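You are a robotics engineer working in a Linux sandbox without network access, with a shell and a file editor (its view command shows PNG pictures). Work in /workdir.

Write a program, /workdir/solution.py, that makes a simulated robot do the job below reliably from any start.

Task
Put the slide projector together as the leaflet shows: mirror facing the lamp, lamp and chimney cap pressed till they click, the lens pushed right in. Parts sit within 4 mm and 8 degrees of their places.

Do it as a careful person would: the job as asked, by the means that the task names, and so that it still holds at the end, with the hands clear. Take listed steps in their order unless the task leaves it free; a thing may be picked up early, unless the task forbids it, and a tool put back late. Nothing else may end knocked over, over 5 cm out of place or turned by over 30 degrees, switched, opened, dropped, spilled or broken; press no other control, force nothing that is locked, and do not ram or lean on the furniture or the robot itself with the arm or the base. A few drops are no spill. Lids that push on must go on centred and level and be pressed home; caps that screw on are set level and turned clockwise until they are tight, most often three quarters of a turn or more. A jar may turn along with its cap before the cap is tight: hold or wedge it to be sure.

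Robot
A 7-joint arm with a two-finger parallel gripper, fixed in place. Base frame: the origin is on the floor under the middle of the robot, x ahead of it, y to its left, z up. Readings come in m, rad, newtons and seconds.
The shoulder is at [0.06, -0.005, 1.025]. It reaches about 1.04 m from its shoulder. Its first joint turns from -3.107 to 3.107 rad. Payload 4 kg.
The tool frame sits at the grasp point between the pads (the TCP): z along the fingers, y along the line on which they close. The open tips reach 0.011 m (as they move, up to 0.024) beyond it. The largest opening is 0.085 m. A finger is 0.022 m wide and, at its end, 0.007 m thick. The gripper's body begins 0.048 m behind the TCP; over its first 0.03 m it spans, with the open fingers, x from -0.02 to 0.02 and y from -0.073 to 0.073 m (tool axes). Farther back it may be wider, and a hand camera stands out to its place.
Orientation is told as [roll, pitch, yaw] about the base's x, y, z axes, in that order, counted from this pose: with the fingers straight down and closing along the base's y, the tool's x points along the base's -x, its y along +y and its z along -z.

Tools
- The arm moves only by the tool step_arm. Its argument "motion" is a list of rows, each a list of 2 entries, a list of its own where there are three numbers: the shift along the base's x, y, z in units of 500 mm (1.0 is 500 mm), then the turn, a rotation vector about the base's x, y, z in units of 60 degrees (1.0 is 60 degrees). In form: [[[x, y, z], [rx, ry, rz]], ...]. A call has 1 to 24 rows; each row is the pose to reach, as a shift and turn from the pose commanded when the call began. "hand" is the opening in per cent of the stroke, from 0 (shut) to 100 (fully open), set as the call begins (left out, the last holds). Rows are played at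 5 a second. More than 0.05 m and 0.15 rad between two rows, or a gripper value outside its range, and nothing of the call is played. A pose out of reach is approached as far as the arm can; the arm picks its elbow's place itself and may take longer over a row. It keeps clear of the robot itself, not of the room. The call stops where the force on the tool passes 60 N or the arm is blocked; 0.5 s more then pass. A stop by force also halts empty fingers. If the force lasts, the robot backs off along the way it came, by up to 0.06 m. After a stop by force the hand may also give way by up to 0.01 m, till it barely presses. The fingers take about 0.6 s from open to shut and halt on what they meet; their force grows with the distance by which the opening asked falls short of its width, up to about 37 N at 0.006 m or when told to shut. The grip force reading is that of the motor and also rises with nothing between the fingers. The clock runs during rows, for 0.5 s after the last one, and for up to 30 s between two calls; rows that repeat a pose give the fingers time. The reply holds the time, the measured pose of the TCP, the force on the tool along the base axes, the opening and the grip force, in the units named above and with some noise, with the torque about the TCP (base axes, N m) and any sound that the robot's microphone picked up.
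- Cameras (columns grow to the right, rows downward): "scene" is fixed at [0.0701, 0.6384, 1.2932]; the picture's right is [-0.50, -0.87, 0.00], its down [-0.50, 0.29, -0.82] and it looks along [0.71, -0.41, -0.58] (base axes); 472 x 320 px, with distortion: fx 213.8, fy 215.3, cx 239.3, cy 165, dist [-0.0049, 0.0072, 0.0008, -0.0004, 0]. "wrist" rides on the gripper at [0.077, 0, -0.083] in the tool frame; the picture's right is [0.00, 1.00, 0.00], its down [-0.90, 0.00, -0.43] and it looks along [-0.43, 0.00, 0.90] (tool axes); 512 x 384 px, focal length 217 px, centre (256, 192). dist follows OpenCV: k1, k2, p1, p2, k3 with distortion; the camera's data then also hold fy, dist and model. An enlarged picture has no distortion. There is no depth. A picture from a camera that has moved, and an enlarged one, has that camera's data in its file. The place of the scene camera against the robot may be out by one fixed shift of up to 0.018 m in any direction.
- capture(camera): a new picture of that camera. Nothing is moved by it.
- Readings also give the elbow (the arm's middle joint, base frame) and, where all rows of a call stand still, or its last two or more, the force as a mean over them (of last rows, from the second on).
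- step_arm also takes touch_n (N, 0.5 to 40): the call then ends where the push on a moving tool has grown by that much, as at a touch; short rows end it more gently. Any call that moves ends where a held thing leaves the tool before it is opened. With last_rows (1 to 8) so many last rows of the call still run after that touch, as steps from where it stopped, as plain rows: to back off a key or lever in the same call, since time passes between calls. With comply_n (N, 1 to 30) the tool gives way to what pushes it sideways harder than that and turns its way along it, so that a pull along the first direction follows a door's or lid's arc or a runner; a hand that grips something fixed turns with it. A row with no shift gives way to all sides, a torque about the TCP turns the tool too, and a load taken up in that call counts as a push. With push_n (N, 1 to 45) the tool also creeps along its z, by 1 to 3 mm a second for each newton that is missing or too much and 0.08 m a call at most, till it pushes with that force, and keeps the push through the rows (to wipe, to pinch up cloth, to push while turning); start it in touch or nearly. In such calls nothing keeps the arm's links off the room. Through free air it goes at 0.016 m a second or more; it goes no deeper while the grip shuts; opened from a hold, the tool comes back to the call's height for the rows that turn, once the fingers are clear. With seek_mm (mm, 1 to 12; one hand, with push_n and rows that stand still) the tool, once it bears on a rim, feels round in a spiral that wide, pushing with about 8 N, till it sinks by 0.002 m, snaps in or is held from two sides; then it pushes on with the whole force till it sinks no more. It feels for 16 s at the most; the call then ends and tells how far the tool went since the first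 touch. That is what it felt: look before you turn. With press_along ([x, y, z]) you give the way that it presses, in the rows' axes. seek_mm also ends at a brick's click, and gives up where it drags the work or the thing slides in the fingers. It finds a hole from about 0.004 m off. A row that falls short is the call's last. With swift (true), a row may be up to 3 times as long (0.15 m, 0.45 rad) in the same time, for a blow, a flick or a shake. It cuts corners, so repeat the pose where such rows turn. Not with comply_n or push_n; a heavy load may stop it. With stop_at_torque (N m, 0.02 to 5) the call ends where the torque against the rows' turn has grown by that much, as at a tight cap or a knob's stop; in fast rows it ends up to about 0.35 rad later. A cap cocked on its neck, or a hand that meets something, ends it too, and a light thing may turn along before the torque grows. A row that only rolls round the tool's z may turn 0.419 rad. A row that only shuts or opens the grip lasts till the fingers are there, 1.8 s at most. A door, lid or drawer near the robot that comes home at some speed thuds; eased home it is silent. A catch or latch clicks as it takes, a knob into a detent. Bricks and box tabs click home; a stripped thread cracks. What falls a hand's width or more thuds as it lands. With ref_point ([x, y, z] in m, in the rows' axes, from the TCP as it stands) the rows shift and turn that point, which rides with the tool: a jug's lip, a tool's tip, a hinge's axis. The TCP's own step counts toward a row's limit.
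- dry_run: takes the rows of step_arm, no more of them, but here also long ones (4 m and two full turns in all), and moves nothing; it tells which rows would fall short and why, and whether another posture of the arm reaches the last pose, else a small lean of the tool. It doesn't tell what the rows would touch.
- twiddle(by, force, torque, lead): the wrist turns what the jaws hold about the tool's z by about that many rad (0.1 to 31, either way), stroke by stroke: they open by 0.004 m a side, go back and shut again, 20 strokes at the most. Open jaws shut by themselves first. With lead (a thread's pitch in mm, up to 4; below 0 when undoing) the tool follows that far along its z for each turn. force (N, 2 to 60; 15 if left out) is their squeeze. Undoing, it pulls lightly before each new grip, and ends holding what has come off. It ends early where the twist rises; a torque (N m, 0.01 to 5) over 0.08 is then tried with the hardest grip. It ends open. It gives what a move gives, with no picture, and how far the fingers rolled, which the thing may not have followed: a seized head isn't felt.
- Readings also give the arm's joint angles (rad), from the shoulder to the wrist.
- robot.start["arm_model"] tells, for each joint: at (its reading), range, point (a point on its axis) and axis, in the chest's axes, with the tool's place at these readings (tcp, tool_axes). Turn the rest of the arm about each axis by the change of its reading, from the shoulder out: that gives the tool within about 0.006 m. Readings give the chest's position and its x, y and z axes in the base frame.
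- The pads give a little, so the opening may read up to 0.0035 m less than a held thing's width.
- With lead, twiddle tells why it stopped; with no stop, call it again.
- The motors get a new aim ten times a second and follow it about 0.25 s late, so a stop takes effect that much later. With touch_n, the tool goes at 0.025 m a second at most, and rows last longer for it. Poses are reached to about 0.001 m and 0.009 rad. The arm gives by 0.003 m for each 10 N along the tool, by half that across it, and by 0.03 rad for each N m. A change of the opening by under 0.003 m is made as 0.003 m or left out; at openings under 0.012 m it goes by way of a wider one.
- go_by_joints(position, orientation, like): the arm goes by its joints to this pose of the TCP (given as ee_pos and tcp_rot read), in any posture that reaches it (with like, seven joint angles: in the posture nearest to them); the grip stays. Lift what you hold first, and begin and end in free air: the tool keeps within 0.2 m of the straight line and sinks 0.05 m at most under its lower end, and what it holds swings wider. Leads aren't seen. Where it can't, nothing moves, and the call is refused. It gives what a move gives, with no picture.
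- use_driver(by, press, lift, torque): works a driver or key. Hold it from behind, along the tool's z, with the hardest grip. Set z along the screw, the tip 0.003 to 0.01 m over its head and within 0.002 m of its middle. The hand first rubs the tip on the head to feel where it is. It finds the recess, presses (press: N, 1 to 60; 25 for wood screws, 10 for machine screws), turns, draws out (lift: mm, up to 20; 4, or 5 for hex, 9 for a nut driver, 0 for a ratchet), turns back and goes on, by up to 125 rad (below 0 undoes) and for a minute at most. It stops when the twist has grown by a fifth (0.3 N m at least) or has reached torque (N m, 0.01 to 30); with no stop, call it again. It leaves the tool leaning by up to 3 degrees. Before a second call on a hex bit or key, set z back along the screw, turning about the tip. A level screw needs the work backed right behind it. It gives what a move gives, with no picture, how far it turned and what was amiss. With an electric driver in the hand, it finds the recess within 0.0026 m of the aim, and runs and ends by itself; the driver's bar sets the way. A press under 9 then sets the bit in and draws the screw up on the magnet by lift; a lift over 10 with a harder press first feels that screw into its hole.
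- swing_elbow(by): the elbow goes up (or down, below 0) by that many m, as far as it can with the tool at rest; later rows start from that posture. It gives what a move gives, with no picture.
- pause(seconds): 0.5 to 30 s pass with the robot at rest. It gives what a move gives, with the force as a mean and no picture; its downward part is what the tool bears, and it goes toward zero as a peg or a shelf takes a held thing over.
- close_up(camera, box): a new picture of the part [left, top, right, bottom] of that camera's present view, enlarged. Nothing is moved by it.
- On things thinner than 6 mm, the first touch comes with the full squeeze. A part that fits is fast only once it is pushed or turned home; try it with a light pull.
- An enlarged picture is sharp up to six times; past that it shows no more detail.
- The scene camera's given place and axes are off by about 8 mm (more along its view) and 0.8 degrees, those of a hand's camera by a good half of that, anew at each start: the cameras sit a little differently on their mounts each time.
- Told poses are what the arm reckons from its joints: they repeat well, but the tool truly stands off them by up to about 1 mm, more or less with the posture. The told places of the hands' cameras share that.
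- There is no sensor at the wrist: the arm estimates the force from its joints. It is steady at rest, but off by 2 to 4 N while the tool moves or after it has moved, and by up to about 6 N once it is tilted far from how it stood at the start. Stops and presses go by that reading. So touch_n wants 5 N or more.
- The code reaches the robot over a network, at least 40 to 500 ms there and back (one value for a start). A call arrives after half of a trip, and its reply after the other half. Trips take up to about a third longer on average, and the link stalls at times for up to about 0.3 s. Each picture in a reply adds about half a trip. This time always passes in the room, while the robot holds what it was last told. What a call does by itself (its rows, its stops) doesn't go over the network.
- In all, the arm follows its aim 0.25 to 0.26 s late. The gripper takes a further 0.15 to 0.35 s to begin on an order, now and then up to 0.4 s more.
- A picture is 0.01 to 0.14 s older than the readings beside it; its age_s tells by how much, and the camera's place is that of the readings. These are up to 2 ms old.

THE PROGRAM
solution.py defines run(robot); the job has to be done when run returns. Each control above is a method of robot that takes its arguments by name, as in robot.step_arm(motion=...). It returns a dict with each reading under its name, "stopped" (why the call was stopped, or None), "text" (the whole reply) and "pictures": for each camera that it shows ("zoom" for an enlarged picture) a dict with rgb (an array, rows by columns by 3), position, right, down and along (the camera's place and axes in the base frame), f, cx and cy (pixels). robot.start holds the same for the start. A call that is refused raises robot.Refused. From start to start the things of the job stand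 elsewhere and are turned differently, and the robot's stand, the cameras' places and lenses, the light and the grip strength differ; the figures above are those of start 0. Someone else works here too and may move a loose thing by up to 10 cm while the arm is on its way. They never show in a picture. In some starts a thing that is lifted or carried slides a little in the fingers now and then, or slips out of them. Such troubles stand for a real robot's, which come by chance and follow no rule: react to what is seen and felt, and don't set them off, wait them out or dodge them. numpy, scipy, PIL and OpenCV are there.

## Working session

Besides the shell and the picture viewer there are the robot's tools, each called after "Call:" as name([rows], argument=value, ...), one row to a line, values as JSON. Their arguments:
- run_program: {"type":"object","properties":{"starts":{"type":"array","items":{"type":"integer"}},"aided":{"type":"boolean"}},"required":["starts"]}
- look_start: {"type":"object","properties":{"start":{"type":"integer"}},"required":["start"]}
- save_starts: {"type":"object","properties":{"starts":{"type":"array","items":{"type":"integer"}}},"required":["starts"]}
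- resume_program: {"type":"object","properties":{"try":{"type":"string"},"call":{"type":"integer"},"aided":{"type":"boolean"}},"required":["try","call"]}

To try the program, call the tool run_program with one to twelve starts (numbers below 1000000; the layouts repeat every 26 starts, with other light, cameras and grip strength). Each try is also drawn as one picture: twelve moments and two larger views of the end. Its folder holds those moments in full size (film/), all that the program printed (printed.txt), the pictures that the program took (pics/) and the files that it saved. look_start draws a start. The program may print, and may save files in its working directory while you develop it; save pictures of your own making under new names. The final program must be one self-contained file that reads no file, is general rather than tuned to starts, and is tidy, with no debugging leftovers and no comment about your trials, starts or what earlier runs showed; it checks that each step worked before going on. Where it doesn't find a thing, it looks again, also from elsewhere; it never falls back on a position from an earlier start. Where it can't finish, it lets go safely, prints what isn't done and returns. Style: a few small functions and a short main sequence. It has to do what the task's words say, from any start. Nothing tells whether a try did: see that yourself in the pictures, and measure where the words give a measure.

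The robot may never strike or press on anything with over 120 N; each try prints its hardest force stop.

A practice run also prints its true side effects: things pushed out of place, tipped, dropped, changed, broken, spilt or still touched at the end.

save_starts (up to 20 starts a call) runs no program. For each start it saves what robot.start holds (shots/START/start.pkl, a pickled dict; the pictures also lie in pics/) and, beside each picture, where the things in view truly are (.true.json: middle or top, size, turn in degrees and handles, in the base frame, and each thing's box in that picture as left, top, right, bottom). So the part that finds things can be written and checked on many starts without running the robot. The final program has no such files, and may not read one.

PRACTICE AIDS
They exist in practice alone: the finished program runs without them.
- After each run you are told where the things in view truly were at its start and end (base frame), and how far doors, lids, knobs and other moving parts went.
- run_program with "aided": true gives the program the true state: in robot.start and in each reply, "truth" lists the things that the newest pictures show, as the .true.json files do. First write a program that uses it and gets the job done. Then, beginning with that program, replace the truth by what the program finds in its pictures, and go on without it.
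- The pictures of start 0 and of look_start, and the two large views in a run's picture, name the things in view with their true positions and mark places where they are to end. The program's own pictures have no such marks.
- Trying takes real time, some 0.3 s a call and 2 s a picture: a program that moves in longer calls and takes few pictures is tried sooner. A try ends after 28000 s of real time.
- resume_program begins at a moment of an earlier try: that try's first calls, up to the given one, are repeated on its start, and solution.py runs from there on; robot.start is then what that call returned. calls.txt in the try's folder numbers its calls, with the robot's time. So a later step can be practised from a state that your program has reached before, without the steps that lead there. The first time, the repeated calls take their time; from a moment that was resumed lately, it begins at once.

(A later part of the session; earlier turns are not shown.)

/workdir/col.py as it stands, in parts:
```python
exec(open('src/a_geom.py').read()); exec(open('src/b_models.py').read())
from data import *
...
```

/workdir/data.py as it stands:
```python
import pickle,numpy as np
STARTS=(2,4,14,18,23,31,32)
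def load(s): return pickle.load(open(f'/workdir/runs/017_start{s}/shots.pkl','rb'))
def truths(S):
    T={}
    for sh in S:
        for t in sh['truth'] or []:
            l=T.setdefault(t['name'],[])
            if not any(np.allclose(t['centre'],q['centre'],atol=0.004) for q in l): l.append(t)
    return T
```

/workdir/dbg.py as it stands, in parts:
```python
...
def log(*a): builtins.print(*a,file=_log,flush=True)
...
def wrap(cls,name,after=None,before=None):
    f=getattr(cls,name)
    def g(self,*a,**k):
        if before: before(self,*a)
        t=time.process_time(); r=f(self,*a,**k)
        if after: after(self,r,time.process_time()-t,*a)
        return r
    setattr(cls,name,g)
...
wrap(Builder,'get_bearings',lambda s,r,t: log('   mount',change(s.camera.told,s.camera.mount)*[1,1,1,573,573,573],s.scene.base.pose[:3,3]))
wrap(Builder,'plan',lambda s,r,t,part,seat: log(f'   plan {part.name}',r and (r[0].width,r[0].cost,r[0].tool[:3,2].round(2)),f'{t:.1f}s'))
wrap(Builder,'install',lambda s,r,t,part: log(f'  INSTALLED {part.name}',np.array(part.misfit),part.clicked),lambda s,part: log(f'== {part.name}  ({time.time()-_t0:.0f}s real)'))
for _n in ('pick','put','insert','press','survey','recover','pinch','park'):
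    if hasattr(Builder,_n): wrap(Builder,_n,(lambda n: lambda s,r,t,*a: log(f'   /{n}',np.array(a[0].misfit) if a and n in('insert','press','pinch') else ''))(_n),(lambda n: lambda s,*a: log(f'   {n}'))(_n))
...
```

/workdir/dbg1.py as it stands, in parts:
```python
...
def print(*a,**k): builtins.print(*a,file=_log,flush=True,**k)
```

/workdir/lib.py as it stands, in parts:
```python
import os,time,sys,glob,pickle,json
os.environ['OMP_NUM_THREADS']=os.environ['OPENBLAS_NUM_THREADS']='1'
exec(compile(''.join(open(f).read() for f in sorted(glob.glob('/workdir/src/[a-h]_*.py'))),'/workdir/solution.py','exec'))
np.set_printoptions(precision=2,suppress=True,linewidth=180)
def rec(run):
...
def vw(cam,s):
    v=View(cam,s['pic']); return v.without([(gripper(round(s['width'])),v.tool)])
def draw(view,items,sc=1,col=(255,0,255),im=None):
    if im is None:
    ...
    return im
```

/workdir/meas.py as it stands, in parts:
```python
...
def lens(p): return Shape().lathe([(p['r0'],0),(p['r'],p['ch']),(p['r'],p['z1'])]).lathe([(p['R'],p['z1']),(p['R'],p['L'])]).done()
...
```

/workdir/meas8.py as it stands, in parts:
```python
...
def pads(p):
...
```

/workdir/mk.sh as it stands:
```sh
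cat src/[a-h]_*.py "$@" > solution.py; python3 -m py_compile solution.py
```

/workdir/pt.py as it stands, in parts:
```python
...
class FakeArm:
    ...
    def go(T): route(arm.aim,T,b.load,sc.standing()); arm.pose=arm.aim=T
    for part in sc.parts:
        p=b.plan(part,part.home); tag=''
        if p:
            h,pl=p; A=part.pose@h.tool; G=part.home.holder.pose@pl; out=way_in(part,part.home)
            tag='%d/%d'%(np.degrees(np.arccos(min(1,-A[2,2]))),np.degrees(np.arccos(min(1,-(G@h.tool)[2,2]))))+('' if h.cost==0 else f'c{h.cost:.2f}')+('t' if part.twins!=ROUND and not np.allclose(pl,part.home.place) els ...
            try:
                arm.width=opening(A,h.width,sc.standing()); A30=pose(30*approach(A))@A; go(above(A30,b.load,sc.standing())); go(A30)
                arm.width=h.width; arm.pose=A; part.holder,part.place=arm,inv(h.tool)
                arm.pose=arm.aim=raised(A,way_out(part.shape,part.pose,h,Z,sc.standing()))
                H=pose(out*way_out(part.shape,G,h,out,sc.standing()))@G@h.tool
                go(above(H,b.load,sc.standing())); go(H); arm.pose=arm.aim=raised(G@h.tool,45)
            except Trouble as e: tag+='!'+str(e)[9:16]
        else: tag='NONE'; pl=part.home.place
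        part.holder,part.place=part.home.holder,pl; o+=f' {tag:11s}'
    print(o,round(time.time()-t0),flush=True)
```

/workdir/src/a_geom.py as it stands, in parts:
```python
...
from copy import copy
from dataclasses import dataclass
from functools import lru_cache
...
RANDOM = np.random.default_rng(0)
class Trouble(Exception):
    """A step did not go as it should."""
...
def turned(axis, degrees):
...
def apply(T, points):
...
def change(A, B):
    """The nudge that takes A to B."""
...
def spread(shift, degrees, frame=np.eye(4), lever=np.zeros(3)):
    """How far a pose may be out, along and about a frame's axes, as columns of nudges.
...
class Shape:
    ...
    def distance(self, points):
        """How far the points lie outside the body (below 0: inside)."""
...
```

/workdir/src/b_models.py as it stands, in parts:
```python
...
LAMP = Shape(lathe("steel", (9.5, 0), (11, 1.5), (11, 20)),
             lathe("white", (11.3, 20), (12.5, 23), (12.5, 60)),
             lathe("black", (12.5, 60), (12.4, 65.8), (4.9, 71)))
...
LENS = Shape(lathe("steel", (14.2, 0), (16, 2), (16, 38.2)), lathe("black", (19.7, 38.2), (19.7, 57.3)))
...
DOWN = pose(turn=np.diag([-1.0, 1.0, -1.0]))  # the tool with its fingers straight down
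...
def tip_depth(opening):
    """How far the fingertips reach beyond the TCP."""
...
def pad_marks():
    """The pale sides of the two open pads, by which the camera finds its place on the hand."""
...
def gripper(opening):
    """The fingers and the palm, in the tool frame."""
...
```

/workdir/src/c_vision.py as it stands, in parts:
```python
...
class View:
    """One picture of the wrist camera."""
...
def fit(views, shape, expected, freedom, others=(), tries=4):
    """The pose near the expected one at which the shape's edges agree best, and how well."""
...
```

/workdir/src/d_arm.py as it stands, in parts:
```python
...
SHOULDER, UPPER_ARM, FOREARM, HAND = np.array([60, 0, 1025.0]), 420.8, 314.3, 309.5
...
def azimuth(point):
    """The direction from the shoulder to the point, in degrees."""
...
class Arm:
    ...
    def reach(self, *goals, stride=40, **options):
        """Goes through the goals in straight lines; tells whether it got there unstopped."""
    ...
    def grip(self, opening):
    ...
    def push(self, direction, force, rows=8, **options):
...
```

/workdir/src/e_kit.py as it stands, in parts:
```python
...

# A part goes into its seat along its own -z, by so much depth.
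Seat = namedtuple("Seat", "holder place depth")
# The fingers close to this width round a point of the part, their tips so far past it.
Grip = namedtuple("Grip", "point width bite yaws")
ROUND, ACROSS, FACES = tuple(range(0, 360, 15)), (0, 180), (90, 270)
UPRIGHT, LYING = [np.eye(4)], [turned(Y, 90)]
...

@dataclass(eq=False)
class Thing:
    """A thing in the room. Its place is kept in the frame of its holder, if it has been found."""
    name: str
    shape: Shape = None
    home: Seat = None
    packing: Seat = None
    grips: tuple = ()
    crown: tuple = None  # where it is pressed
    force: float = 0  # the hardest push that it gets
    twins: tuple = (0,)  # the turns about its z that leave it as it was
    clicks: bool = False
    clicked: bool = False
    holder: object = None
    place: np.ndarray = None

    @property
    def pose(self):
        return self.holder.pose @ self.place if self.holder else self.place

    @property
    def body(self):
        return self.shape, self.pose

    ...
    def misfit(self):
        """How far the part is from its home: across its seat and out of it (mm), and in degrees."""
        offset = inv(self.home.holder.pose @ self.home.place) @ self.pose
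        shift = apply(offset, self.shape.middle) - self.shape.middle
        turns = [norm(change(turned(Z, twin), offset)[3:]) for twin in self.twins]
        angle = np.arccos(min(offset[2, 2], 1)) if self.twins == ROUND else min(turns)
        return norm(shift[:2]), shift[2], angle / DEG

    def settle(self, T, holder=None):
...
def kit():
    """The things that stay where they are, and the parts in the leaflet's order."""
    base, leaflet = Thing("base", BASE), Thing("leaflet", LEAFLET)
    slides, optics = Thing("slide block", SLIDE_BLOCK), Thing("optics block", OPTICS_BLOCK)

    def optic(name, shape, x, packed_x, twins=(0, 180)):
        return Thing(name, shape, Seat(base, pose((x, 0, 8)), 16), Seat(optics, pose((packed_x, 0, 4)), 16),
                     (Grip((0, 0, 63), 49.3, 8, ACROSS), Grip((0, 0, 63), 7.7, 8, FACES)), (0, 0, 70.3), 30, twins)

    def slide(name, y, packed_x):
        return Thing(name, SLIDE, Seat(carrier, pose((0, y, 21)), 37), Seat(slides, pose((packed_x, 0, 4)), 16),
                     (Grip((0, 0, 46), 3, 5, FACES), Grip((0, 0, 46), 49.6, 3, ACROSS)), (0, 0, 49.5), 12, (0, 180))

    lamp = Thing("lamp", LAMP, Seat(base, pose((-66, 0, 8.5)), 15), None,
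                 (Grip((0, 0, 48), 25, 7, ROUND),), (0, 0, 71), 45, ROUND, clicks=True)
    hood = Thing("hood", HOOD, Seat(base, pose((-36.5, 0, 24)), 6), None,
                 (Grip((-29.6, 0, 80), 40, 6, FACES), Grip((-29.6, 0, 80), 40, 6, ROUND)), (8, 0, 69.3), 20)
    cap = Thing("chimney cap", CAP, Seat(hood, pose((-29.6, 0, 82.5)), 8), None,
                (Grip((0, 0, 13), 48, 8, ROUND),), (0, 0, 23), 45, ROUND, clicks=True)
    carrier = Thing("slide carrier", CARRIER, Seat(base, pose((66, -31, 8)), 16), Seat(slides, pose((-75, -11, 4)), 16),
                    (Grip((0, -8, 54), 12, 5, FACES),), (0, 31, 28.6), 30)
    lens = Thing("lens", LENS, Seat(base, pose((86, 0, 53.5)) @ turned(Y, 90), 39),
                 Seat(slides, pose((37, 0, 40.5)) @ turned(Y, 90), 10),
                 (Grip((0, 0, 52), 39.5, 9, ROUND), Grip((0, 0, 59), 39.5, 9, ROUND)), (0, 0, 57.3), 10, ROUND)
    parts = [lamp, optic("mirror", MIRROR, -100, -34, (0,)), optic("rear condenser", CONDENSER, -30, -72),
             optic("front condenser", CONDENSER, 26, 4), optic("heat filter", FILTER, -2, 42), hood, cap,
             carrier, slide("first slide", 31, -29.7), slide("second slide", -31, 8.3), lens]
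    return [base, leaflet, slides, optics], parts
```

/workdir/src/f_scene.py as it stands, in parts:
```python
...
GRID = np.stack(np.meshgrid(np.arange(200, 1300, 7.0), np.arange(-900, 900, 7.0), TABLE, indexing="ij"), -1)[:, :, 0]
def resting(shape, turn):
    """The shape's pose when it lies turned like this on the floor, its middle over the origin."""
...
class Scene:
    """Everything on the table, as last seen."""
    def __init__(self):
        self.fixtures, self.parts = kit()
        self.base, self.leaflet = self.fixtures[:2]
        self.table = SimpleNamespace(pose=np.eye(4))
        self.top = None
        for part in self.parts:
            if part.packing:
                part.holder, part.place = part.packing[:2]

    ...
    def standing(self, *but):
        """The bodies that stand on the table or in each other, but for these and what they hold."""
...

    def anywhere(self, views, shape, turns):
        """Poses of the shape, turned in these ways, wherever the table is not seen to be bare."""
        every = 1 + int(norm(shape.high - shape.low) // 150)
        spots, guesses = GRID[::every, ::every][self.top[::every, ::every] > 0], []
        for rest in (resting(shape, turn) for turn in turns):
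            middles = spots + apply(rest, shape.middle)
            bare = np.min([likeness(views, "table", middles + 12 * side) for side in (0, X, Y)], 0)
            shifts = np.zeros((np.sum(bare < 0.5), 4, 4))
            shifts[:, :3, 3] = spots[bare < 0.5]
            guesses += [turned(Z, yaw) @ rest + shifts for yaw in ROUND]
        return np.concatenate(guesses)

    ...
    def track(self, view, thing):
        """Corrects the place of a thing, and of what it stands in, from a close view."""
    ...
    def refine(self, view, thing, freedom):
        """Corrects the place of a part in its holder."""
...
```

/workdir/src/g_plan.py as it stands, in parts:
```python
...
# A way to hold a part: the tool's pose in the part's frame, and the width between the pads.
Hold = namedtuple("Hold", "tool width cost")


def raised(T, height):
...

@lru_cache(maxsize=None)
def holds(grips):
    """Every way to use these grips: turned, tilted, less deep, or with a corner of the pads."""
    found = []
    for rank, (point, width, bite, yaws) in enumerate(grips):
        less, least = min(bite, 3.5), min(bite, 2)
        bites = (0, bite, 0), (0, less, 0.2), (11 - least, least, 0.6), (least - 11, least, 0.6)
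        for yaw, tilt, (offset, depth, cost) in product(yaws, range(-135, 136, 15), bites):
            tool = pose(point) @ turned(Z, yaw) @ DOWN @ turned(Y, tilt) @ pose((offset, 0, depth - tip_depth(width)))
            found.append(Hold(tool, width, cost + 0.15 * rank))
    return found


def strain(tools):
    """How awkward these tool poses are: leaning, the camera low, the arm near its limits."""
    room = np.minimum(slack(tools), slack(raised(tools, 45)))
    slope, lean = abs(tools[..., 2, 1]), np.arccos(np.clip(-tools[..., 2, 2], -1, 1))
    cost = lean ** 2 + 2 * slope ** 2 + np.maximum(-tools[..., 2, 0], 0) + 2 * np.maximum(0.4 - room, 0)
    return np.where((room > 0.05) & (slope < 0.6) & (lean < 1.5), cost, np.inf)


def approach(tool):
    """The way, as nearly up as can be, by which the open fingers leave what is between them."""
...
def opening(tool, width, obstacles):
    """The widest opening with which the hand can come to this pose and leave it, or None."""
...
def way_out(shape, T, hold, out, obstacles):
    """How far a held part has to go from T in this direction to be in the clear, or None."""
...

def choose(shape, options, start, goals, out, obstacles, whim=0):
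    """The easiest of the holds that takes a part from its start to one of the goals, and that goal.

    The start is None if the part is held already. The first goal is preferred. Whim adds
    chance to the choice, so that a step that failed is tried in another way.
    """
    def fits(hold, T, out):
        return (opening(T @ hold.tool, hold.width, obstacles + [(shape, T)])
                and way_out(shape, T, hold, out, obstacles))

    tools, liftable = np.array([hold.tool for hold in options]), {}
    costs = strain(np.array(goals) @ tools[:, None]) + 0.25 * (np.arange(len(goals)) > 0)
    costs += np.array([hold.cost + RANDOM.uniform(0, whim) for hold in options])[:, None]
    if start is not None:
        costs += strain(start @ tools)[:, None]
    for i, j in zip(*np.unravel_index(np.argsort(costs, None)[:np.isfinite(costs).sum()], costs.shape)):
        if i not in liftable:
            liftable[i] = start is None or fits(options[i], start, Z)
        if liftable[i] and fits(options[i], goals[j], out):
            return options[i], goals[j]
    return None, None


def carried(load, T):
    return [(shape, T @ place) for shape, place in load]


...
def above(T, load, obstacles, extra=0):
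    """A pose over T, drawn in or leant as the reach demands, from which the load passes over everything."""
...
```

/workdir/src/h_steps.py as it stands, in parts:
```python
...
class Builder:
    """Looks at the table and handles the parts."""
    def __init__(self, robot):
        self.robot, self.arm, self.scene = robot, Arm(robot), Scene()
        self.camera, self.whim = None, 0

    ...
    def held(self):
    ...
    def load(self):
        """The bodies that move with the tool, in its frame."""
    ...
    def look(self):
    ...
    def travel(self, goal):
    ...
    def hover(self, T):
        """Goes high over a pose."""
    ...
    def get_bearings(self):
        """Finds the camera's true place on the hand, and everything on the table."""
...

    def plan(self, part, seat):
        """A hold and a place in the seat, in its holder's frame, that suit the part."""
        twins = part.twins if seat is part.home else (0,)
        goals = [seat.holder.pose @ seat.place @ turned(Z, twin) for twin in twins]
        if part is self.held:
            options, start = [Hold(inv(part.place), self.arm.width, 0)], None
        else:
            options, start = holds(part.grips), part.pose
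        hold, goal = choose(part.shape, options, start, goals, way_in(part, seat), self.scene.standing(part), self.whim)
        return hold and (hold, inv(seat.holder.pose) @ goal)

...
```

```bash
cd /workdir; python3 - <<'EOF'
def sub(f,a,b):
    s=open(f).read(); assert a in s,(f,a); open(f,'w').write(s.replace(a,b))
f='src/e_kit.py'
sub(f,'''# A part goes into its seat along its own -z, by so much depth.
Seat = namedtuple("Seat", "holder place depth")
''','')
sub(f,'''@dataclass(eq=False)
class Thing:''','''@dataclass(eq=False)
class Seat:
    """A place for a part, and how deep and towards where it is open, in its holder's frame."""
    holder: object
    place: np.ndarray
    depth: float = 0
    mouth: tuple = (0, 0, 1)

    @property
    def pose(self):
        return self.holder.pose @ self.place

    @property
    def out(self):
        return self.holder.pose[:3, :3] @ self.mouth

    def turns(self, angles):
        """The same seat with the part turned about its own z by each of these angles."""
        return [replace(self, place=self.place @ turned(Z, angle)) for angle in angles]


@dataclass(eq=False)
class Thing:''')
sub(f,'inv(self.home.holder.pose @ self.home.place) @ self.pose','inv(self.home.pose) @ self.pose')
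sub(f,'turned(Y, 90), 39),','turned(Y, 90), 39, (1, 0, 0)),')
sub('src/a_geom.py','from dataclasses import dataclass','from dataclasses import dataclass, replace')
sub('src/f_scene.py','part.holder, part.place = part.packing[:2]','part.holder, part.place = part.packing.holder, part.packing.place')
sub('src/f_scene.py','''    def anywhere(self''','''    def free_spots(self, part):
        """Two points of the table, near at hand, with room round them for the part."""
        room = norm((part.shape.high - part.shape.low)[:2]) / 2
        inland = cv2.distanceTransform(np.pad(self.top, 1), cv2.DIST_L2, 3)[1:-1, 1:-1] * 7
        spots = GRID[inland > room + 25]
        gaps = np.min([shape.distance(apply(inv(T), spots + 10 * Z)) for shape, T in self.standing(part)], 0)
        merit = np.minimum(gaps - room, 70) - 0.3 * abs(norm((spots - SHOULDER)[:, :2], axis=1) - 500)
        spots = spots[np.argsort(-merit)]
        return spots[0], spots[np.argmax(norm(spots - spots[0], axis=1) > 120)]

    def anywhere(self''')
f='src/g_plan.py'
s=open(f).read()
i=s.index('@lru_cache(maxsize=None)\ndef holds'); j=s.index('def strain')
s=s[:i]+'''@lru_cache(maxsize=None)
def holds(grips, firm=True):
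    """Every way to use these grips: turned, tilted, less deep or, unless firm, with a corner of the pads."""
    found = []
    for rank, (point, width, bite, yaws) in enumerate(grips):
        less, least = min(bite, 3.5), min(bite, 2)
        bites = [(0, bite, 0), (0, less, 0.2)] + [(side * (11 - least), least, 0.6) for side in (-1, 1) if not firm]
        for yaw, tilt, (offset, depth, cost) in product(yaws, range(-135, 136, 15), bites):
            tool = pose(point) @ turned(Z, yaw) @ DOWN @ turned(Y, tilt) @ pose((offset, 0, depth - tip_depth(width)))
            found.append(Hold(tool, width, cost + 0.15 * rank))
    return found


'''+s[j:]
i=s.index('def choose'); j=s.index('def carried')
s=s[:i]+'''def choose(shape, options, start, seats, obstacles, whim=0):
    """The easiest move, if any, by which one of the holds takes a part from its start to one of the seats.

    The start is None if the part is held already. The first seat is preferred. Whim adds
    chance to the choice, so that a step that failed is tried in another way.
    """
    def fits(hold, T, out):
        return (opening(T @ hold.tool, hold.width, obstacles + [(shape, T)])
                and way_out(shape, T, hold, out, obstacles))

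    tools, liftable = np.array([hold.tool for hold in options]), {}
    costs = strain(np.array([seat.pose for seat in seats]) @ tools[:, None]) + 0.25 * (np.arange(len(seats)) > 0)
    costs += np.array([hold.cost + RANDOM.uniform(0, whim) for hold in options])[:, None]
    if start is not None:
        costs += strain(start @ tools)[:, None]
    for i, j in zip(*np.unravel_index(np.argsort(costs, None)[:np.isfinite(costs).sum()], costs.shape)):
        if i not in liftable:
            liftable[i] = start is None or fits(options[i], start, Z)
        if liftable[i] and fits(options[i], seats[j].pose, seats[j].out):
            return Move(options[i], seats[j], costs[i, j])
    return None


'''+s[j:]
s=s.replace('''Hold = namedtuple("Hold", "tool width cost")
''','''Hold = namedtuple("Hold", "tool width cost")
Move = namedtuple("Move", "hold seat cost")
''')
open(f,'w').write(s)

f='src/h_steps.py'
s=open(f).read()
i=s.index('    def plan(self')
s=s[:i]+'''    def best_move(self, part, seats, firm, start=None):
        """The easiest move of the part, from where it is or from another start, into one of the seats."""
        options = holds(part.grips, firm)
        if start is None and part is self.held:
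            options = [Hold(inv(part.place), self.arm.width, 0)]
        elif start is None:
            start = part.pose
        return choose(part.shape, options, start, seats, self.scene.standing(part), self.whim)

    def stopovers(self, part):
        """Seats in which the part can be put down, to be taken anew."""
        scene = self.scene
        if part.packing and part.holder is not scene.table:
            return part.packing.turns((0, 180))
        lie = part.pose if part.holder is scene.table else LYING[0] if part.shape is LAMP else UPRIGHT[0]
        rest = resting(part.shape, pose(turn=lie[:3, :3]))
        seats = [Seat(scene.table, pose(spot) @ turned(Z, yaw) @ rest)
                 for spot in scene.free_spots(part) for yaw in ROUND[::2]]
        return seats + (part.packing.turns((0, 180)) if part.packing else [])

    def plan(self, part, firm):
        """The part's next move: home, or else to a stopover from which it can be brought home."""
        homes = part.home.turns(part.twins)
        direct = self.best_move(part, homes, firm)
        if direct:
            return direct
        moves = [move for seat in self.stopovers(part) if (move := self.best_move(part, [seat], firm))]
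        moves = [move._replace(cost=move.cost + 2 * onward.cost) for move in moves
                 if (onward := self.best_move(part, homes, firm, move.seat.pose))]
        return min(moves, key=lambda move: move.cost, default=None)

    def grasp(self, thing, hold):
        """Closes the fingers on a thing with this hold."""
        arm, scene, up = self.arm, self.scene, approach(thing.pose @ hold.tool)

        def tool(gap):
            return pose(gap * up) @ thing.pose @ hold.tool

        arm.grip(opening(tool(0), hold.width, scene.standing()) or hold.width + 4)
        self.hover(tool(30))
        scene.track(self.look(), thing)
        self.travel(tool(30))
        scene.track(self.look(), thing)
        arm.move(tool(22), tool(0), touch_n=10)
        arm.grip(0)

    def let_go(self, *but):
        """Opens the fingers as far as there is room, and draws them off."""
        arm = self.arm
        arm.grip(opening(arm.pose, arm.width, self.scene.standing(*but)) or arm.width + 4)
        arm.move(pose(35 * approach(arm.pose)) @ arm.aim, stride=12)

    def pick(self, part, hold):
        """Takes the part with this hold and lifts it clear."""
        arm, scene = self.arm, self.scene
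        self.grasp(part, hold)
        if abs(arm.width - hold.width) > 1.5 + 0.08 * hold.width:
            self.let_go(part)
            raise Trouble(f"the fingers did not get the {part.name}")
        part.holder, part.place = arm, inv(hold.tool)
        gap = way_out(part.shape, part.pose, hold, Z, scene.standing()) or 45
        arm.move(raised(arm.aim, gap), stride=8)
        self.check_hold(self.look())

    def check_hold(self, view):
        """Sees how the part sits between the fingers."""
        lever = self.held.pose[:3, 3] - self.arm.pose[:3, 3]
        self.scene.refine(view, self.held, spread((1.5, 0.3, 2), (0.5, 2.5, 1), self.arm.pose, lever))

    def put(self, part, seat):
        """Carries the held part to a seat, pushes it in and lets go."""
        arm, scene = self.arm, self.scene

        def tool(gap):
            return pose(gap * seat.out) @ seat.pose @ inv(part.place)

        def line_up():
            view = self.look()
            if seat.holder is not scene.table:
                scene.track(view, seat.holder)
            self.check_hold(view)

        gap = way_out(part.shape, seat.pose, Hold(inv(part.place), arm.width, 0), seat.out, scene.standing())
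        if not gap:
            raise Trouble(f"the {part.name} has shifted in the fingers")
        self.hover(tool(gap))
        line_up()
        self.travel(tool(gap))
        line_up()
        arm.move(tool(seat.depth + 4), touch_n=8)
        self.insert(part, seat)
        part.settle(part.pose if seat.depth else seat.pose, seat.holder)
        self.let_go(part)

    def insert(self, part, seat):
        """Pushes the held part into the seat, feeling for the way in if it lands on the rim."""
        arm, out = self.arm, seat.out

        def gap():
            return (part.pose - seat.pose)[:3, 3] @ out

        def advance(force):
            arm.reach(pose(-(gap() + 2) * out) @ arm.aim, touch_n=force)

        clicks = arm.clicks
        advance(7)
        if seat.depth and gap() > max(seat.depth - 4, 3):
            arm.push(-out, 10, rows=2, seek_mm=5)
        if seat.depth and gap() > max(seat.depth - 4, 3):
            arm.move(pose(15 * out) @ arm.aim)
            raise Trouble(f"the {part.name} does not go in")
        if out[2] < 0.5:
            advance(part.force)
        elif seat.depth:
            for force in (10, 20, 30):
                if force <= part.force and arm.clicks == clicks and (part.clicks or gap() > 0.3):
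                    arm.push(-out, force)
        part.clicked = arm.clicks > clicks

    def hold_on(self, thing, grip):
        """A hold with this grip on a thing that stays where it is."""
        move = choose(thing.shape, holds((grip,)), None, [Seat(thing, np.eye(4))], [], self.whim)
        return move.hold

    def press(self, part):
        """Presses a part home with the shut fingertips."""
        arm, scene = self.arm, self.scene
        hold = self.hold_on(part, Grip(tuple(part.crown + 3 * Z), 0, 0, ROUND))
        arm.grip(0)
        self.travel(raised(part.pose @ hold.tool, 20))
        scene.track(self.look(), part.holder)
        arm.move(raised(part.pose @ hold.tool, 8))
        arm.reach(raised(arm.aim, -35), touch_n=6)
        clicks, home = arm.clicks, apply(part.home.pose, part.crown)[2]
        for force in np.linspace(10, part.force, 4):
            arm.push(-Z, force)
            proud = apply(arm.pose, gripper(0).corners)[:, 2].min() - home
            if arm.clicks > clicks or (proud < 1 and not part.clicks):
                break
        part.clicked |= arm.clicks > clicks
        part.settle(raised(part.pose, proud - part.misfit[1]))
        arm.move(raised(arm.aim, 40), stride=12)

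    def pinch(self, lens):
        """Squeezes the lens home against its standard, where a push would only shift the base."""
        base, front = self.scene.base, apply(lens.place, lens.crown)[0]
        self.grasp(base, self.hold_on(base, Grip(((85.4 + front) / 2, 0, 70), front - 85.4, 6, FACES)))
        self.arm.grip(0)
        self.let_go(base)

    def draw_base_nearer(self):
        """Slides the base a little towards the robot by its standard."""
        base = self.scene.base
        self.grasp(base, self.hold_on(base, Grip((108, 0, 76), 51.2, 8, ACROSS)))
        shift = pose(-35 * turned(Z, azimuth(base.pose[:3, 3]))[:3, 0])
        self.arm.move(shift @ self.arm.aim, stride=4)
        base.settle(shift @ base.pose)
        self.let_go(base)

    def inspect(self, part):
        """Sees how a part sits in its home."""
        view = self.look()
        self.scene.track(view, part.holder)
        self.scene.refine(view, part, spread((0.5, 0.5, 2), 1, part.pose))

    def install(self, part):
        """Brings one part home."""
        while part.holder is not part.home.holder:
            move = self.plan(part, True)
            if not move and part.shape is LENS and not self.held and not self.drawn:
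                self.drawn = True
                self.draw_base_nearer()
                continue
            move = move or self.plan(part, False)
            if not move:
                raise Trouble(f"there is no way to hold the {part.name}")
            if not self.held:
                self.pick(part, move.hold)
            self.put(part, move.seat)
        self.inspect(part)
        if part.misfit[1] > 1.5 or (part.clicks and not part.clicked):
            (self.pinch if part.shape is LENS else self.press)(part)
            self.inspect(part)


def run(robot):
    builder = Builder(robot)
    builder.get_bearings()
    for part in builder.scene.parts:
        builder.install(part)
'''
s=s.replace('self.camera, self.whim = None, 0','self.camera, self.whim, self.drawn = None, 0, False')
s=s.replace('''    def hold_on(self, thing, grip):
        """A hold with this grip on a thing that stays where it is."""
        move = choose(thing.shape, holds((grip,)), None, [Seat(thing, np.eye(4))], [], self.whim)
        return move.hold
''','''    def hold_on(self, thing, grip):
        """The easiest hold with this grip on a thing that stays where it is."""
        options = holds((grip,))
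        costs = strain(thing.pose @ [hold.tool for hold in options]) + [hold.cost for hold in options]
        for i in np.argsort(costs)[:np.isfinite(costs).sum()]:
            if opening(thing.pose @ options[i].tool, grip.width, self.scene.standing()):
                return options[i]
        raise Trouble(f"the fingers cannot get at the {thing.name}")
''')
open(f,'w').write(s)
sub('dbg.py',"wrap(Builder,'plan',lambda s,r,t,part,seat: log(f'   plan {part.name}',r and (r[0].width,r[0].cost,r[0].tool[:3,2].round(2)),f'{t:.1f}s'))","wrap(Builder,'plan',lambda s,r,t,part,firm: log(f'   plan {part.name} {firm}',r and (r.hold.width,r.hold.cost,r.hold.tool[:3,2].round(2),getattr(r.seat.holder,'name','table'),round(r.cost,2)),f'{t:.1f}s'))")
sub('dbg.py',"'pinch','park')","'pinch','draw_base_nearer','inspect')")
s=open('pt.py').read()
i=s.index('    for part in sc.parts:')
s=s[:i]+'''    for part in sc.parts:
      tag=''
      for rep in range(3):
        if part.holder is part.home.holder: break
        p=b.plan(part,True)
        if not p and part.shape is LENS:
            try: b.hold_on(sc.base,Grip((108,0,76),51.2,8,ACROSS)); tag+='D'
            except Trouble: tag+='D!'
            sc.base.settle(pose(-35*X)@sc.base.pose); p=b.plan(part,True)
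        p=p or b.plan(part,False)
        if p:
            h,seat,_=p; A=part.pose@h.tool; G=seat.pose; out=seat.out
            tag+='%d/%d'%(np.degrees(np.arccos(min(1,-A[2,2])))+.5,np.degrees(np.arccos(min(1,-(G@h.tool)[2,2])))+.5)+('' if h.cost==0 else f'c{h.cost*100:.0f}')+('>' if seat.holder is not part.home.holder else 't' if part.twins!=ROUND and not np.allclose(seat.place,part.home.place) else '')
            try:
                arm.width=opening(A,h.width,sc.standing()); A30=pose(30*approach(A))@A; go(above(A30,b.load,sc.standing())); go(A30)
                arm.width=h.width; arm.pose=A; part.holder,part.place=arm,inv(h.tool)
                arm.pose=arm.aim=raised(A,way_out(part.shape,part.pose,h,Z,sc.standing()))
                H=pose(out*way_out(part.shape,G,h,out,sc.standing()))@G@h.tool
                go(above(H,b.load,sc.standing())); go(H); arm.pose=arm.aim=raised(G@h.tool,35)
            except Trouble as e: tag+='!'+str(e)[9:16]
        else: tag='NONE'; seat=part.home
        part.holder,part.place=seat.holder,seat.place
      o+=f' {tag:8s}'
    try: b.hold_on(sc.base,Grip(((85.4+153)/2,0,70),153-85.4,6,FACES)); o+=' P'
    except Trouble: o+=' noP'
    print(o,round(time.time()-t0),flush=True)
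'''
open('pt.py','w').write(s)
EOF
(python3 pt.py $(seq 0 12) > o1.txt 2>&1 &  python3 pt.py $(seq 13 25) > o2.txt 2>&1; wait); cat o1.txt o2.txt; sh mk.sh dbg.py
```

```text
 0 45/45c20 0/0      15/15c15 0/0      0/0      30/30    15/15    0/0      0/0      0/0      15/15c35 P 5
 1 45/45c20 0/0      0/0      0/0      0/0      45/45c35>0/0 15/15    0/0      15/15c15 15/15    D15/15c35 P 13
 2 15/15>30/60 0/0      0/0      0/0      0/0      30/30    30/30c20 0/0      15/15    15/15    D15/15c35 P 12
 3 15/75    0/0      0/0      0/0      0/0      15/15    0/0      0/0      0/0      0/0      0/0      P 4
 4 0/0>30/60 0/0      0/0      0/0      0/0      0/0      0/0      0/0      0/0      0/0      0/0      P 7
 5 15/75c20 0/0      0/0      0/0      0/0      15/15    0/0      0/0      0/0      0/0      15/15c35 P 5
 6 30/60    0/0      0/0      0/0      0/0      45/45c35 0/0      0/0      0/0      0/0      0/0      P 6
 7 15/15c20>30/60 0/0      0/0      0/0      0/0      0/0      0/0      0/0      0/0      0/0      0/0      P 7
 8 45/45c20 15/15    0/0      0/0      0/0      45/45c35 15/15    0/0      0/0      0/0      15/15c35 P 4
 9 45/45c20 15/15    15/15    0/0      0/0      45/45c35 15/15    0/0      0/0      0/0      0/0      P 4
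10 15/15c20>30/60 15/15    15/15    0/0      0/0      30/30c15 0/0      0/0      0/0      0/0      0/0      P 10
11 15/75c20 15/15    0/0      0/0      0/0      30/30c15 15/15    0/0      0/0      0/0      0/0      P 5
12 30/60    0/0      0/0      0/0      0/0      15/15c15 0/0      0/0      0/0      0/0      0/0      P 4
13 15/75    0/0      0/0      0/0      0/0      30/30c15 15/15    0/0      0/0      0/0      0/0      P 5
14 0/0>30/60 0/0      0/0      0/0      0/0      30/30c15 15/15    0/0      0/0      0/0      0/0      P 7
15 30/60    0/0      0/0      0/0      0/0      0/0      15/15    0/0      0/0      0/0      0/0      P 4
16 30/60    0/0      0/0      0/0      0/0      30/30c15 15/15    15/15    15/15    15/15    15/15c20 P 5
17 15/75    0/0      0/0      0/0      0/0      30/30c15 0/0      0/0      0/0      0/0      15/15c35 P 4
18 0/0>30/60 15/15    15/15c15 15/15    15/15    45/45c35>!no room0/0 15/15    0/0      0/0c15   0/0t     0/0      P 11
19 30/60    0/0      0/0      0/0      0/0      NONE     15/15    0/0      0/0      0/0      0/0      P 26
20 15/15>45/45c20 0/0      0/0      0/0      0/0      15/15c15 0/0      0/0      0/0c15   0/0t     0/0      P 9
21 15/15>30/60 0/0      0/0      0/0      0/0      15/15    15/15    0/0      0/0      0/0      0/0      P 8
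22 0/0>30/60 15/15c15 15/15c15 0/0      0/0      30/30c15>0/0 15/15    15/15c60 15/15c15 30/30t   D15/15c35 noP 15
23 15/75    30/30    15/15    15/15    15/15    30/30c15 30/30c20 0/0c60   15/15t   15/15t   15/0     P 4
24 15/75    0/0      0/0      0/0      0/0      30/30c15 15/15    0/0      0/0      0/0      0/0      P 5
25 45/45c20 0/0      0/0      0/0      0/0      15/15c15 15/15    0/0      0/0      0/0      0/0      P 4
```

Call:
run_program(starts=[12], aided=true)

```text
start 12: the program ran to its end; ended at 71 s after 27 calls; force stops 0; side effects: sp lamp is still touched; picture: runs/021_start12/film.png
truly, at the start (base frame, m): projector base middle [0.57, -0.029, 0.782], turned -56.0 degrees; lamp mirror middle [0.482, 0.277, 0.779], turned -86.0 degrees; condenser lens middle [0.48, 0.315, 0.779], turned -86.0 degrees; heat filter middle [0.487, 0.201, 0.779], turned -86.0 degrees; condenser lens middle [0.484, 0.239, 0.779], turned -86.0 degrees; lamp hood middle [0.722, 0.288, 0.785], turned 125.0 degrees; slide carrier middle [0.516, -0.248, 0.773], turned -107.0 degrees; mountain slide middle [0.513, -0.294, 0.769], turned -107.0 degrees; mountain slide middle [0.502, -0.331, 0.769], turned -107.0 degrees; projection lens middle [0.484, -0.385, 0.781], turned -107.0 degrees; projector lamp middle [0.587, 0.318, 0.753], turned 13.0 degrees; chimney cap middle [0.684, -0.234, 0.751], turned 123.0 degrees; slide block middle [0.504, -0.322, 0.754], turned -107.0 degrees
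truly, at the end (base frame, m): projector base middle [0.57, -0.029, 0.782], turned -56.0 degrees; lamp mirror middle [0.482, 0.277, 0.779], turned -86.0 degrees; condenser lens middle [0.48, 0.315, 0.779], turned -86.0 degrees; heat filter middle [0.487, 0.201, 0.779], turned -86.0 degrees; condenser lens middle [0.484, 0.239, 0.779], turned -86.0 degrees; lamp hood middle [0.722, 0.288, 0.785], turned 125.0 degrees; slide carrier middle [0.516, -0.248, 0.773], turned -107.0 degrees; mountain slide middle [0.513, -0.294, 0.769], turned -107.0 degrees; mountain slide middle [0.502, -0.331, 0.769], turned -107.0 degrees; projection lens middle [0.484, -0.385, 0.781], turned -107.0 degrees; projector lamp middle [0.586, 0.318, 0.776], turned 13.0 degrees; chimney cap middle [0.684, -0.234, 0.751], turned 123.0 degrees; optics block middle [0.484, 0.243, 0.75], turned -86.0 degrees
CRASH ^^^^^^^^^^^
  File "solution.py", line 1313, in g
    t=time.process_time(); r=f(self,*a,**k)
                             ~^^^^^^^^^^^^^
  File "solution.py", line 859, in refine
    raise Trouble(f"the {thing.name} is not where it should be")
<run_path>.Trouble: the lamp is not where it should be
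```

```bash
cd /workdir; sed -n '14,80p' runs/021*/log.txt | cut -c1-170 | grep -v '^  File\|^    [a-z_~^ ]*[~^]'
cat > sv.py <<'EOF'
# show shots: python3 sv.py RUN call call ...   (draws the believed things over the pictures)
from lib import *
shots,cam=rec(sys.argv[1]); sc=Scene(); S={t.name:t.shape for t in sc.things}; ims=[]
for c in sys.argv[2:]:
    raw=c.endswith('r'); s=[s for s in shots if s['call']==int(c.rstrip('r'))][0]; cam.mount=s.get('mount',cam.mount); v=vw(cam,s)
    items=[] if raw else [(S[n],T) for n,(T,h) in s.get('things',{}).items()]
    im=draw(v,[]); im=np.uint8(255*(im/255.)**0.7); im=draw(v,items,im=im)
    if not raw and s.get('fits') and s['fits'][-1][3]<0.4 and s['fits'][-1][0] in S: draw(v,[(S[s['fits'][-1][0]],s['fits'][-1][2])],col=(255,255,0),im=im)
    cv2.putText(im,c,(5,20),0,0.6,(0,0,255),2); ims.append(cv2.resize(im,(512,384)))
while len(ims)%min(3,len(ims)): ims.append(0*ims[0])
n=min(3,len(ims)); cv2.imwrite('m1.png',np.vstack([np.hstack(ims[i:i+n]) for i in range(0,len(ims),n)]))
EOF
python3 sv.py 021 21 23 27
```

```text
  #12 pic
    find leaflet 1 True 0.32 [927.1  13.2 873.6] 1.7s
    find base 1 True 0.25 [571.1 -29.2 782.5] 1.9s
  #13 32.6s 17 [547.1 -27.7 900.6] [-10.   2.  97.] F [ 0.   0.4 -0.2] w 85.2 J [-0.1  0.5  0.   1.8 -0.   0.7 -1.4]
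  #14 pic
  #15 36.6s 11 [547.3 -28.2 900.9] [  0.  10. 177.] F [-0.5 -0.1 -0.1] w 85.2 J [-0.3  0.5 -0.4  1.8  0.3  0.7 -0.2]
  #16 pic
  #17 40.6s 11 [547.2 -28.  900.8] [  10.    2. -103.] F [ 0.  -0.6 -1.4] w 85.2 J [-0.6  0.6 -0.7  1.8  0.6  0.8  0.9]
  #18 pic
      fit 0.68 [ 0.  0. -0. -0.  0. -0.]
    seen base err [ 0.1  0.2 -1.2] yaw 0.4 tilt 0.1/0 0.1s
      fit 0.70 [-0.  -0.1  0.   0.   0.   0. ]
    seen base err [ 0.1  0.2 -1.2] yaw 0.4 tilt 0.1/0 0.1s
      fit 0.68 [-0.1  0.1  0.   0.   0.   0. ]
    seen base err [ 0.   0.3 -1.2] yaw 0.4 tilt 0.1/0 0.1s
    find base 0 True 0.35 [569.7 -28.8 780.6] 0.1s
    find slide block 1 True 0.29 [ 504.4 -321.3  749.7] 1.8s
    find optics block 1 True 0.26 [483.6 243.4 749.7] 1.5s
    find hood 1 True 0.40 [721.1 288.  784.3] 1.5s
    find lamp 1 True 0.19 [587.5 318.4 752.5] 3.4s
    find chimney cap 1 True 0.26 [ 683.4 -233.1  751.3] 2.2s
   mount [-5.8 -0.3  6.9  2.1 -0.9 -5.8] [569.6 -28.9 738.1]
== lamp  (45s real)
   plan lamp True (25, 0.0, array([ 0.9, -0. , -0.5]), 'base', np.float64(2.17)) 0.2s
   pick
  #19 57.3s 2 hand=45.7 [547.3 -28.  901.1] [  10.    2. -103.] F [ 0.  -0.7 -1.3] w 39.6 J [-0.6  0.6 -0.7  1.8  0.6  0.8  0.9]
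  #20 60.7s 11 [581.2 338.3 873.9] [ -0. -30. -71.] F [-2.   1.2  0.2] w 39.6 J [ 0.6  1.1 -0.5  0.7  0.9  1.7  0.9]
  #21 pic
      fit 0.42 [-3.9  0.3  0.  -0.  -0.  -3.4]
    seen lamp err [-1.4  1.3 -0.5] yaw -110.1 tilt 90.1/90 0.1s
  #22 63.2s 3 [580.6 339.  797.2] [  0. -30. -75.] F [-0.9  0.9  0.2] w 39.6 J [ 0.6  1.2 -0.5  0.7  0.9  1.6  0.8]
  #23 pic
      fit 0.35 [-0.7  1.9 -0.   0.   0.  -0.7]
    seen lamp err [-1.6  3.3 -0.5] yaw -110.8 tilt 90.1/90 0.1s
  #24 66.4s 3 touch_n=10 [580.1 342.2 766.8] [  0. -30. -76.] F [-0.8  1.2  0.8] w 39.6 J [ 0.7  1.3 -0.5  0.7  0.9  1.6  0.8]
  #25 68.2s 2 hand=0.0 [580.2 342.3 767.1] [  0. -30. -76.] F [-0.9  1.2  1. ] w 24.7 J [ 0.7  1.3 -0.5  0.7  0.9  1.6  0.8]
  #26 70.1s 5 [580.2 342.4 791.1] [  0. -30. -76.] F [-1.9 -0.5 -1.9] w 24.7 J [ 0.7  1.3 -0.5  0.7  0.9  1.6  0.8]
  #27 pic
      fit 0.20 [ 0.  -0.2  1.5  0.1  0.1  0. ]
  !! TROUBLE the lamp is not where it should be
Traceback (most recent call last):
```

View /workdir/m1.png

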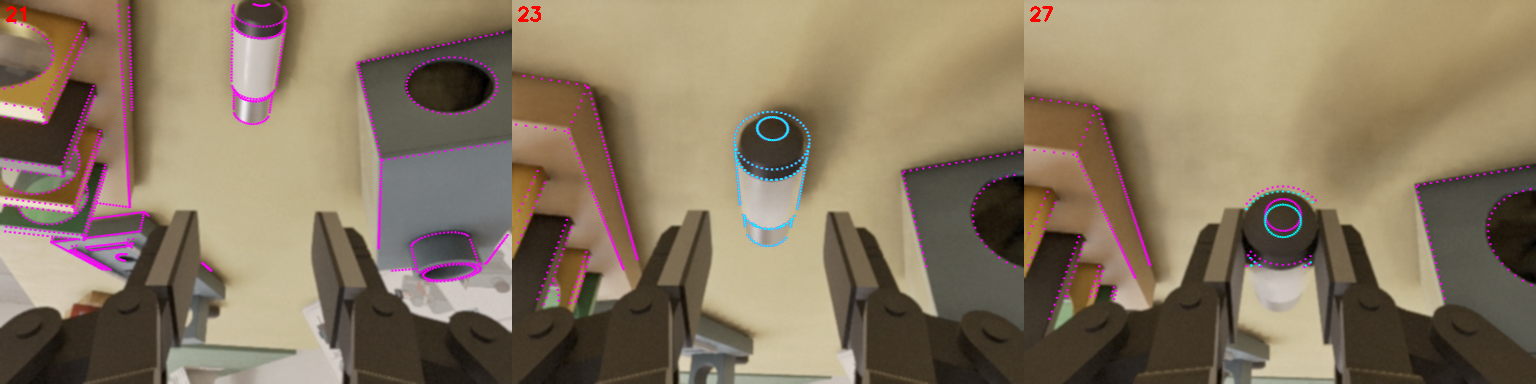

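```bash
cd /workdir; cat vt.py | head -40; ls runs/017_start2/; python3 - <<'EOF'
from lib import *
shots,cam=rec('021'); s=[s for s in shots if s['call']==12][0]; v=View(cam,s['pic'])
im=draw(v,[],2); im=np.uint8(255*(im/255.)**0.6); cv2.imwrite('m1.png',draw(v,[(pad_marks(),v.tool)],2,im=im)[100:600])
T,a=fit([v],pad_marks(),v.tool,spread(1,0.2)); print(a,change(np.eye(4),inv(v.tool)@T)*[1,1,1,57,57,57])
EOF
```

```text
import os,time,sys
os.environ['OMP_NUM_THREADS']=os.environ['OPENBLAS_NUM_THREADS']='1'
for f in ('a_geom','b_models','c_vision','e_kit','f_scene'): exec(open(f'src/{f}.py').read())
from data import *
np.set_printoptions(precision=2,suppress=True,linewidth=160)
def toolpose(l): return pose(np.array(l['ee_pos'])*1e3,Rotation.from_euler('xyz',l['tcp_rot']).as_matrix())@DOWN
def draw(view,items,sc=1):
    im=(255*np.clip(view.image[...,::-1]*[.5,.7,.78],0,1)**0.8).astype(np.uint8); im=cv2.resize(im,None,fx=sc,fy=sc,interpolation=cv2.INTER_CUBIC)
    for k,(sh,T) in enumerate(items):
        P,_=visible_edges(view,sh,T,items[:k]+items[k+1:])
        for u,v in view.project(P)*sc-0.5: cv2.circle(im,(int(u*16),int(v*16)),8,(255,0,255),-1,cv2.LINE_AA,4)
    return im
M=[]; _s=search
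def search(*a): r=_s(*a); M.append(r[1]); return r
def yaw(T): return np.degrees(np.arctan2(T[1,0],T[0,0]))
NAMES={'base':'projector base','leaflet':'projector leaflet','hood':'lamp hood','lamp':'projector lamp'}
def mk(cam,p): v=View(cam,p); return v.without([(gripper(85),v.tool)])
if __name__=='__main__':
  for s in [int(a) for a in sys.argv[1:]] or STARTS:
    S=load(s); TT=truths(S); cam=Camera([S[i]['pic'] for i in range(3)],toolpose(S[2]['last']))
    t0=time.time(); pv=View(cam,S[3]['pic']); find_pads(pv); print(s,'pads',change(cam.told,cam.mount)*[1,1,1,57,57,57],round(time.time()-t0,1))
    V=[mk(cam,S[i]['pic']) for i in range(3)]; sc=Scene(); sc.map_table(V)
    def f(th):
        t0=time.time(); sc.find(V,th,LYING if th.name=="lamp" else UPRIGHT); m=M[-1]
        t=TT.get(NAMES.get(th.name,th.name),[None])[0]; T=th.pose
        print(f'   {th.name:16s}',round(m,2),*((apply(T,th.shape.middle)[:2]-np.array(t["centre"][:2])*1e3,round((yaw(T)-t['yaw']+180)%360-180,1)) if t and T is not None else ()),round(time.time()-t0,1))
    f(sc.base); f(sc.leaflet); t0=time.time()
    W=[mk(cam,S[i]['pic']) for i in (4,5,6)]; T=calibrate(pv,V+W,sc.base.pose); t=TT['projector base'][0]; sc.base.settle(T)
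    print('   cal',change(cam.told,cam.mount)*[1,1,1,57,57,57],T[:3,3]-[*np.array(t['centre'][:2])*1e3,740],np.array([snap([w],BASE,T,T,spread(.01,.01),())[1] for w in W]),round(time.time()-t0,1))
    for th in sc.fixtures[1:]+[sc.parts[k] for k in (5,6,0)]: f(th)
calls.txt
film
film.png
log.txt
pics
printed.txt
shots.pkl
solution.py
0.8436768345298611 [-0.04  0.09  0.18  0.   -0.    0.  ]
```

View /workdir/m1.png

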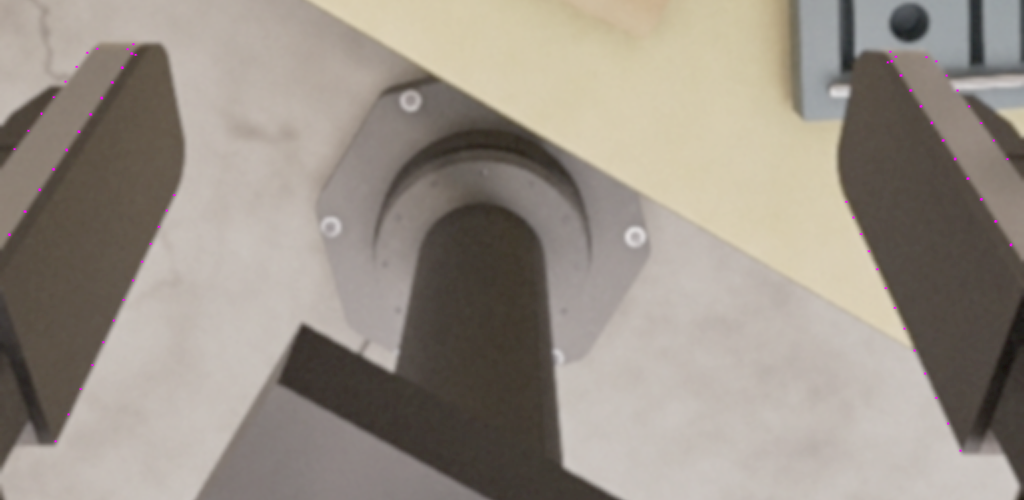

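```bash
cd /workdir; python3 vt.py 2>&1 | grep 'cal\|pads'; grep -o '"centre": [^]]*\], "size": [^]]*\]' shots/0/pics/000_scene.true.json | head -3; python3 -c "
import json
for t in json.load(open('shots/0/pics/000_scene.true.json'))['things']: print(t['name'],t['centre'],t.get('size'),t.get('top'))"
```

```text
2 pads [ 4.19  1.99 -2.38  0.05  0.01 -0.03] 0.3
   cal [ 4.34  0.98 -4.38  0.05 -0.03 -0.25] [-0.68 -1.01  1.33] [0.64 0.45 0.58] 3.1
4 pads [-6.42  1.87 -8.12  0.01 -0.02 -0.04] 0.2
   cal [-5.89  1.38 -7.47 -0.07 -0.42 -0.41] [ 0.    1.03 -0.56] [0.71 0.66 0.64] 2.9
14 pads [ 0.73  3.18 -8.73 -0.05 -0.02  0.07] 0.2
   cal [ 1.8   3.77 -8.72 -0.06 -0.55  0.21] [1.33 0.52 0.94] [0.72 0.69 0.78] 3.0
18 pads [ 0.78  2.16 -1.29 -0.01  0.03  0.01] 0.2
   cal [ 0.08  3.08 -1.36 -0.02  0.51 -0.01] [-0.9   0.2  -1.31] [0.68 0.65 0.6 ] 3.2
23 pads [-0.35 -3.48  1.07 -0.01  0.01  0.04] 0.2
   cal [-0.18 -2.04  1.04  0.08 -0.08  0.75] [-0.25 -0.05 -1.13] [0.7  0.73 0.81] 2.9
31 pads [-3.02  1.35  2.96  0.02  0.02 -0.03] 0.2
   cal [-3.58  1.69  2.24  0.06  0.5  -0.27] [ 0.02 -1.26  0.18] [0.6  0.64 0.65] 2.9
32 pads [-6.27 -0.83  8.12  0.    0.01 -0.01] 0.2
   cal [-6.56 -0.22  7.9   0.04  0.19 -0.01] [ 0.09 -1.54 -0.54] [0.73 0.61 0.7 ] 2.9
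"centre": [0.645, 0.064, 0.782], "size": [0.25, 0.104, 0.084]
"centre": [0.624, 0.392, 0.779], "size": [0.008, 0.05, 0.071]
"centre": [0.624, 0.43, 0.779], "size": [0.008, 0.05, 0.071]
projector base [0.645, 0.064, 0.782] [0.25, 0.104, 0.084] None
lamp mirror [0.624, 0.392, 0.779] [0.008, 0.05, 0.071] None
condenser lens [0.624, 0.43, 0.779] [0.008, 0.05, 0.071] None
heat filter [0.624, 0.316, 0.779] [0.008, 0.05, 0.071] None
condenser lens [0.624, 0.354, 0.779] [0.008, 0.05, 0.071] None
lamp hood [0.824, 0.419, 0.785] [0.159, 0.08, 0.09] None
slide carrier [0.633, -0.1, 0.773] [0.012, 0.126, 0.058] None
mountain slide [0.625, -0.147, 0.769] [0.003, 0.05, 0.05] None
mountain slide [0.611, -0.182, 0.769] [0.003, 0.05, 0.05] None
projection lens [0.589, -0.235, 0.781] [0.058, 0.04, 0.04] None
projector lamp [0.506, 0.29, 0.753] [0.025, 0.025, 0.071] None
chimney cap [0.776, -0.181, 0.751] [0.048, 0.048, 0.023] None
slide block [0.614, -0.174, 0.754] [0.2, 0.11, 0.028] None
```

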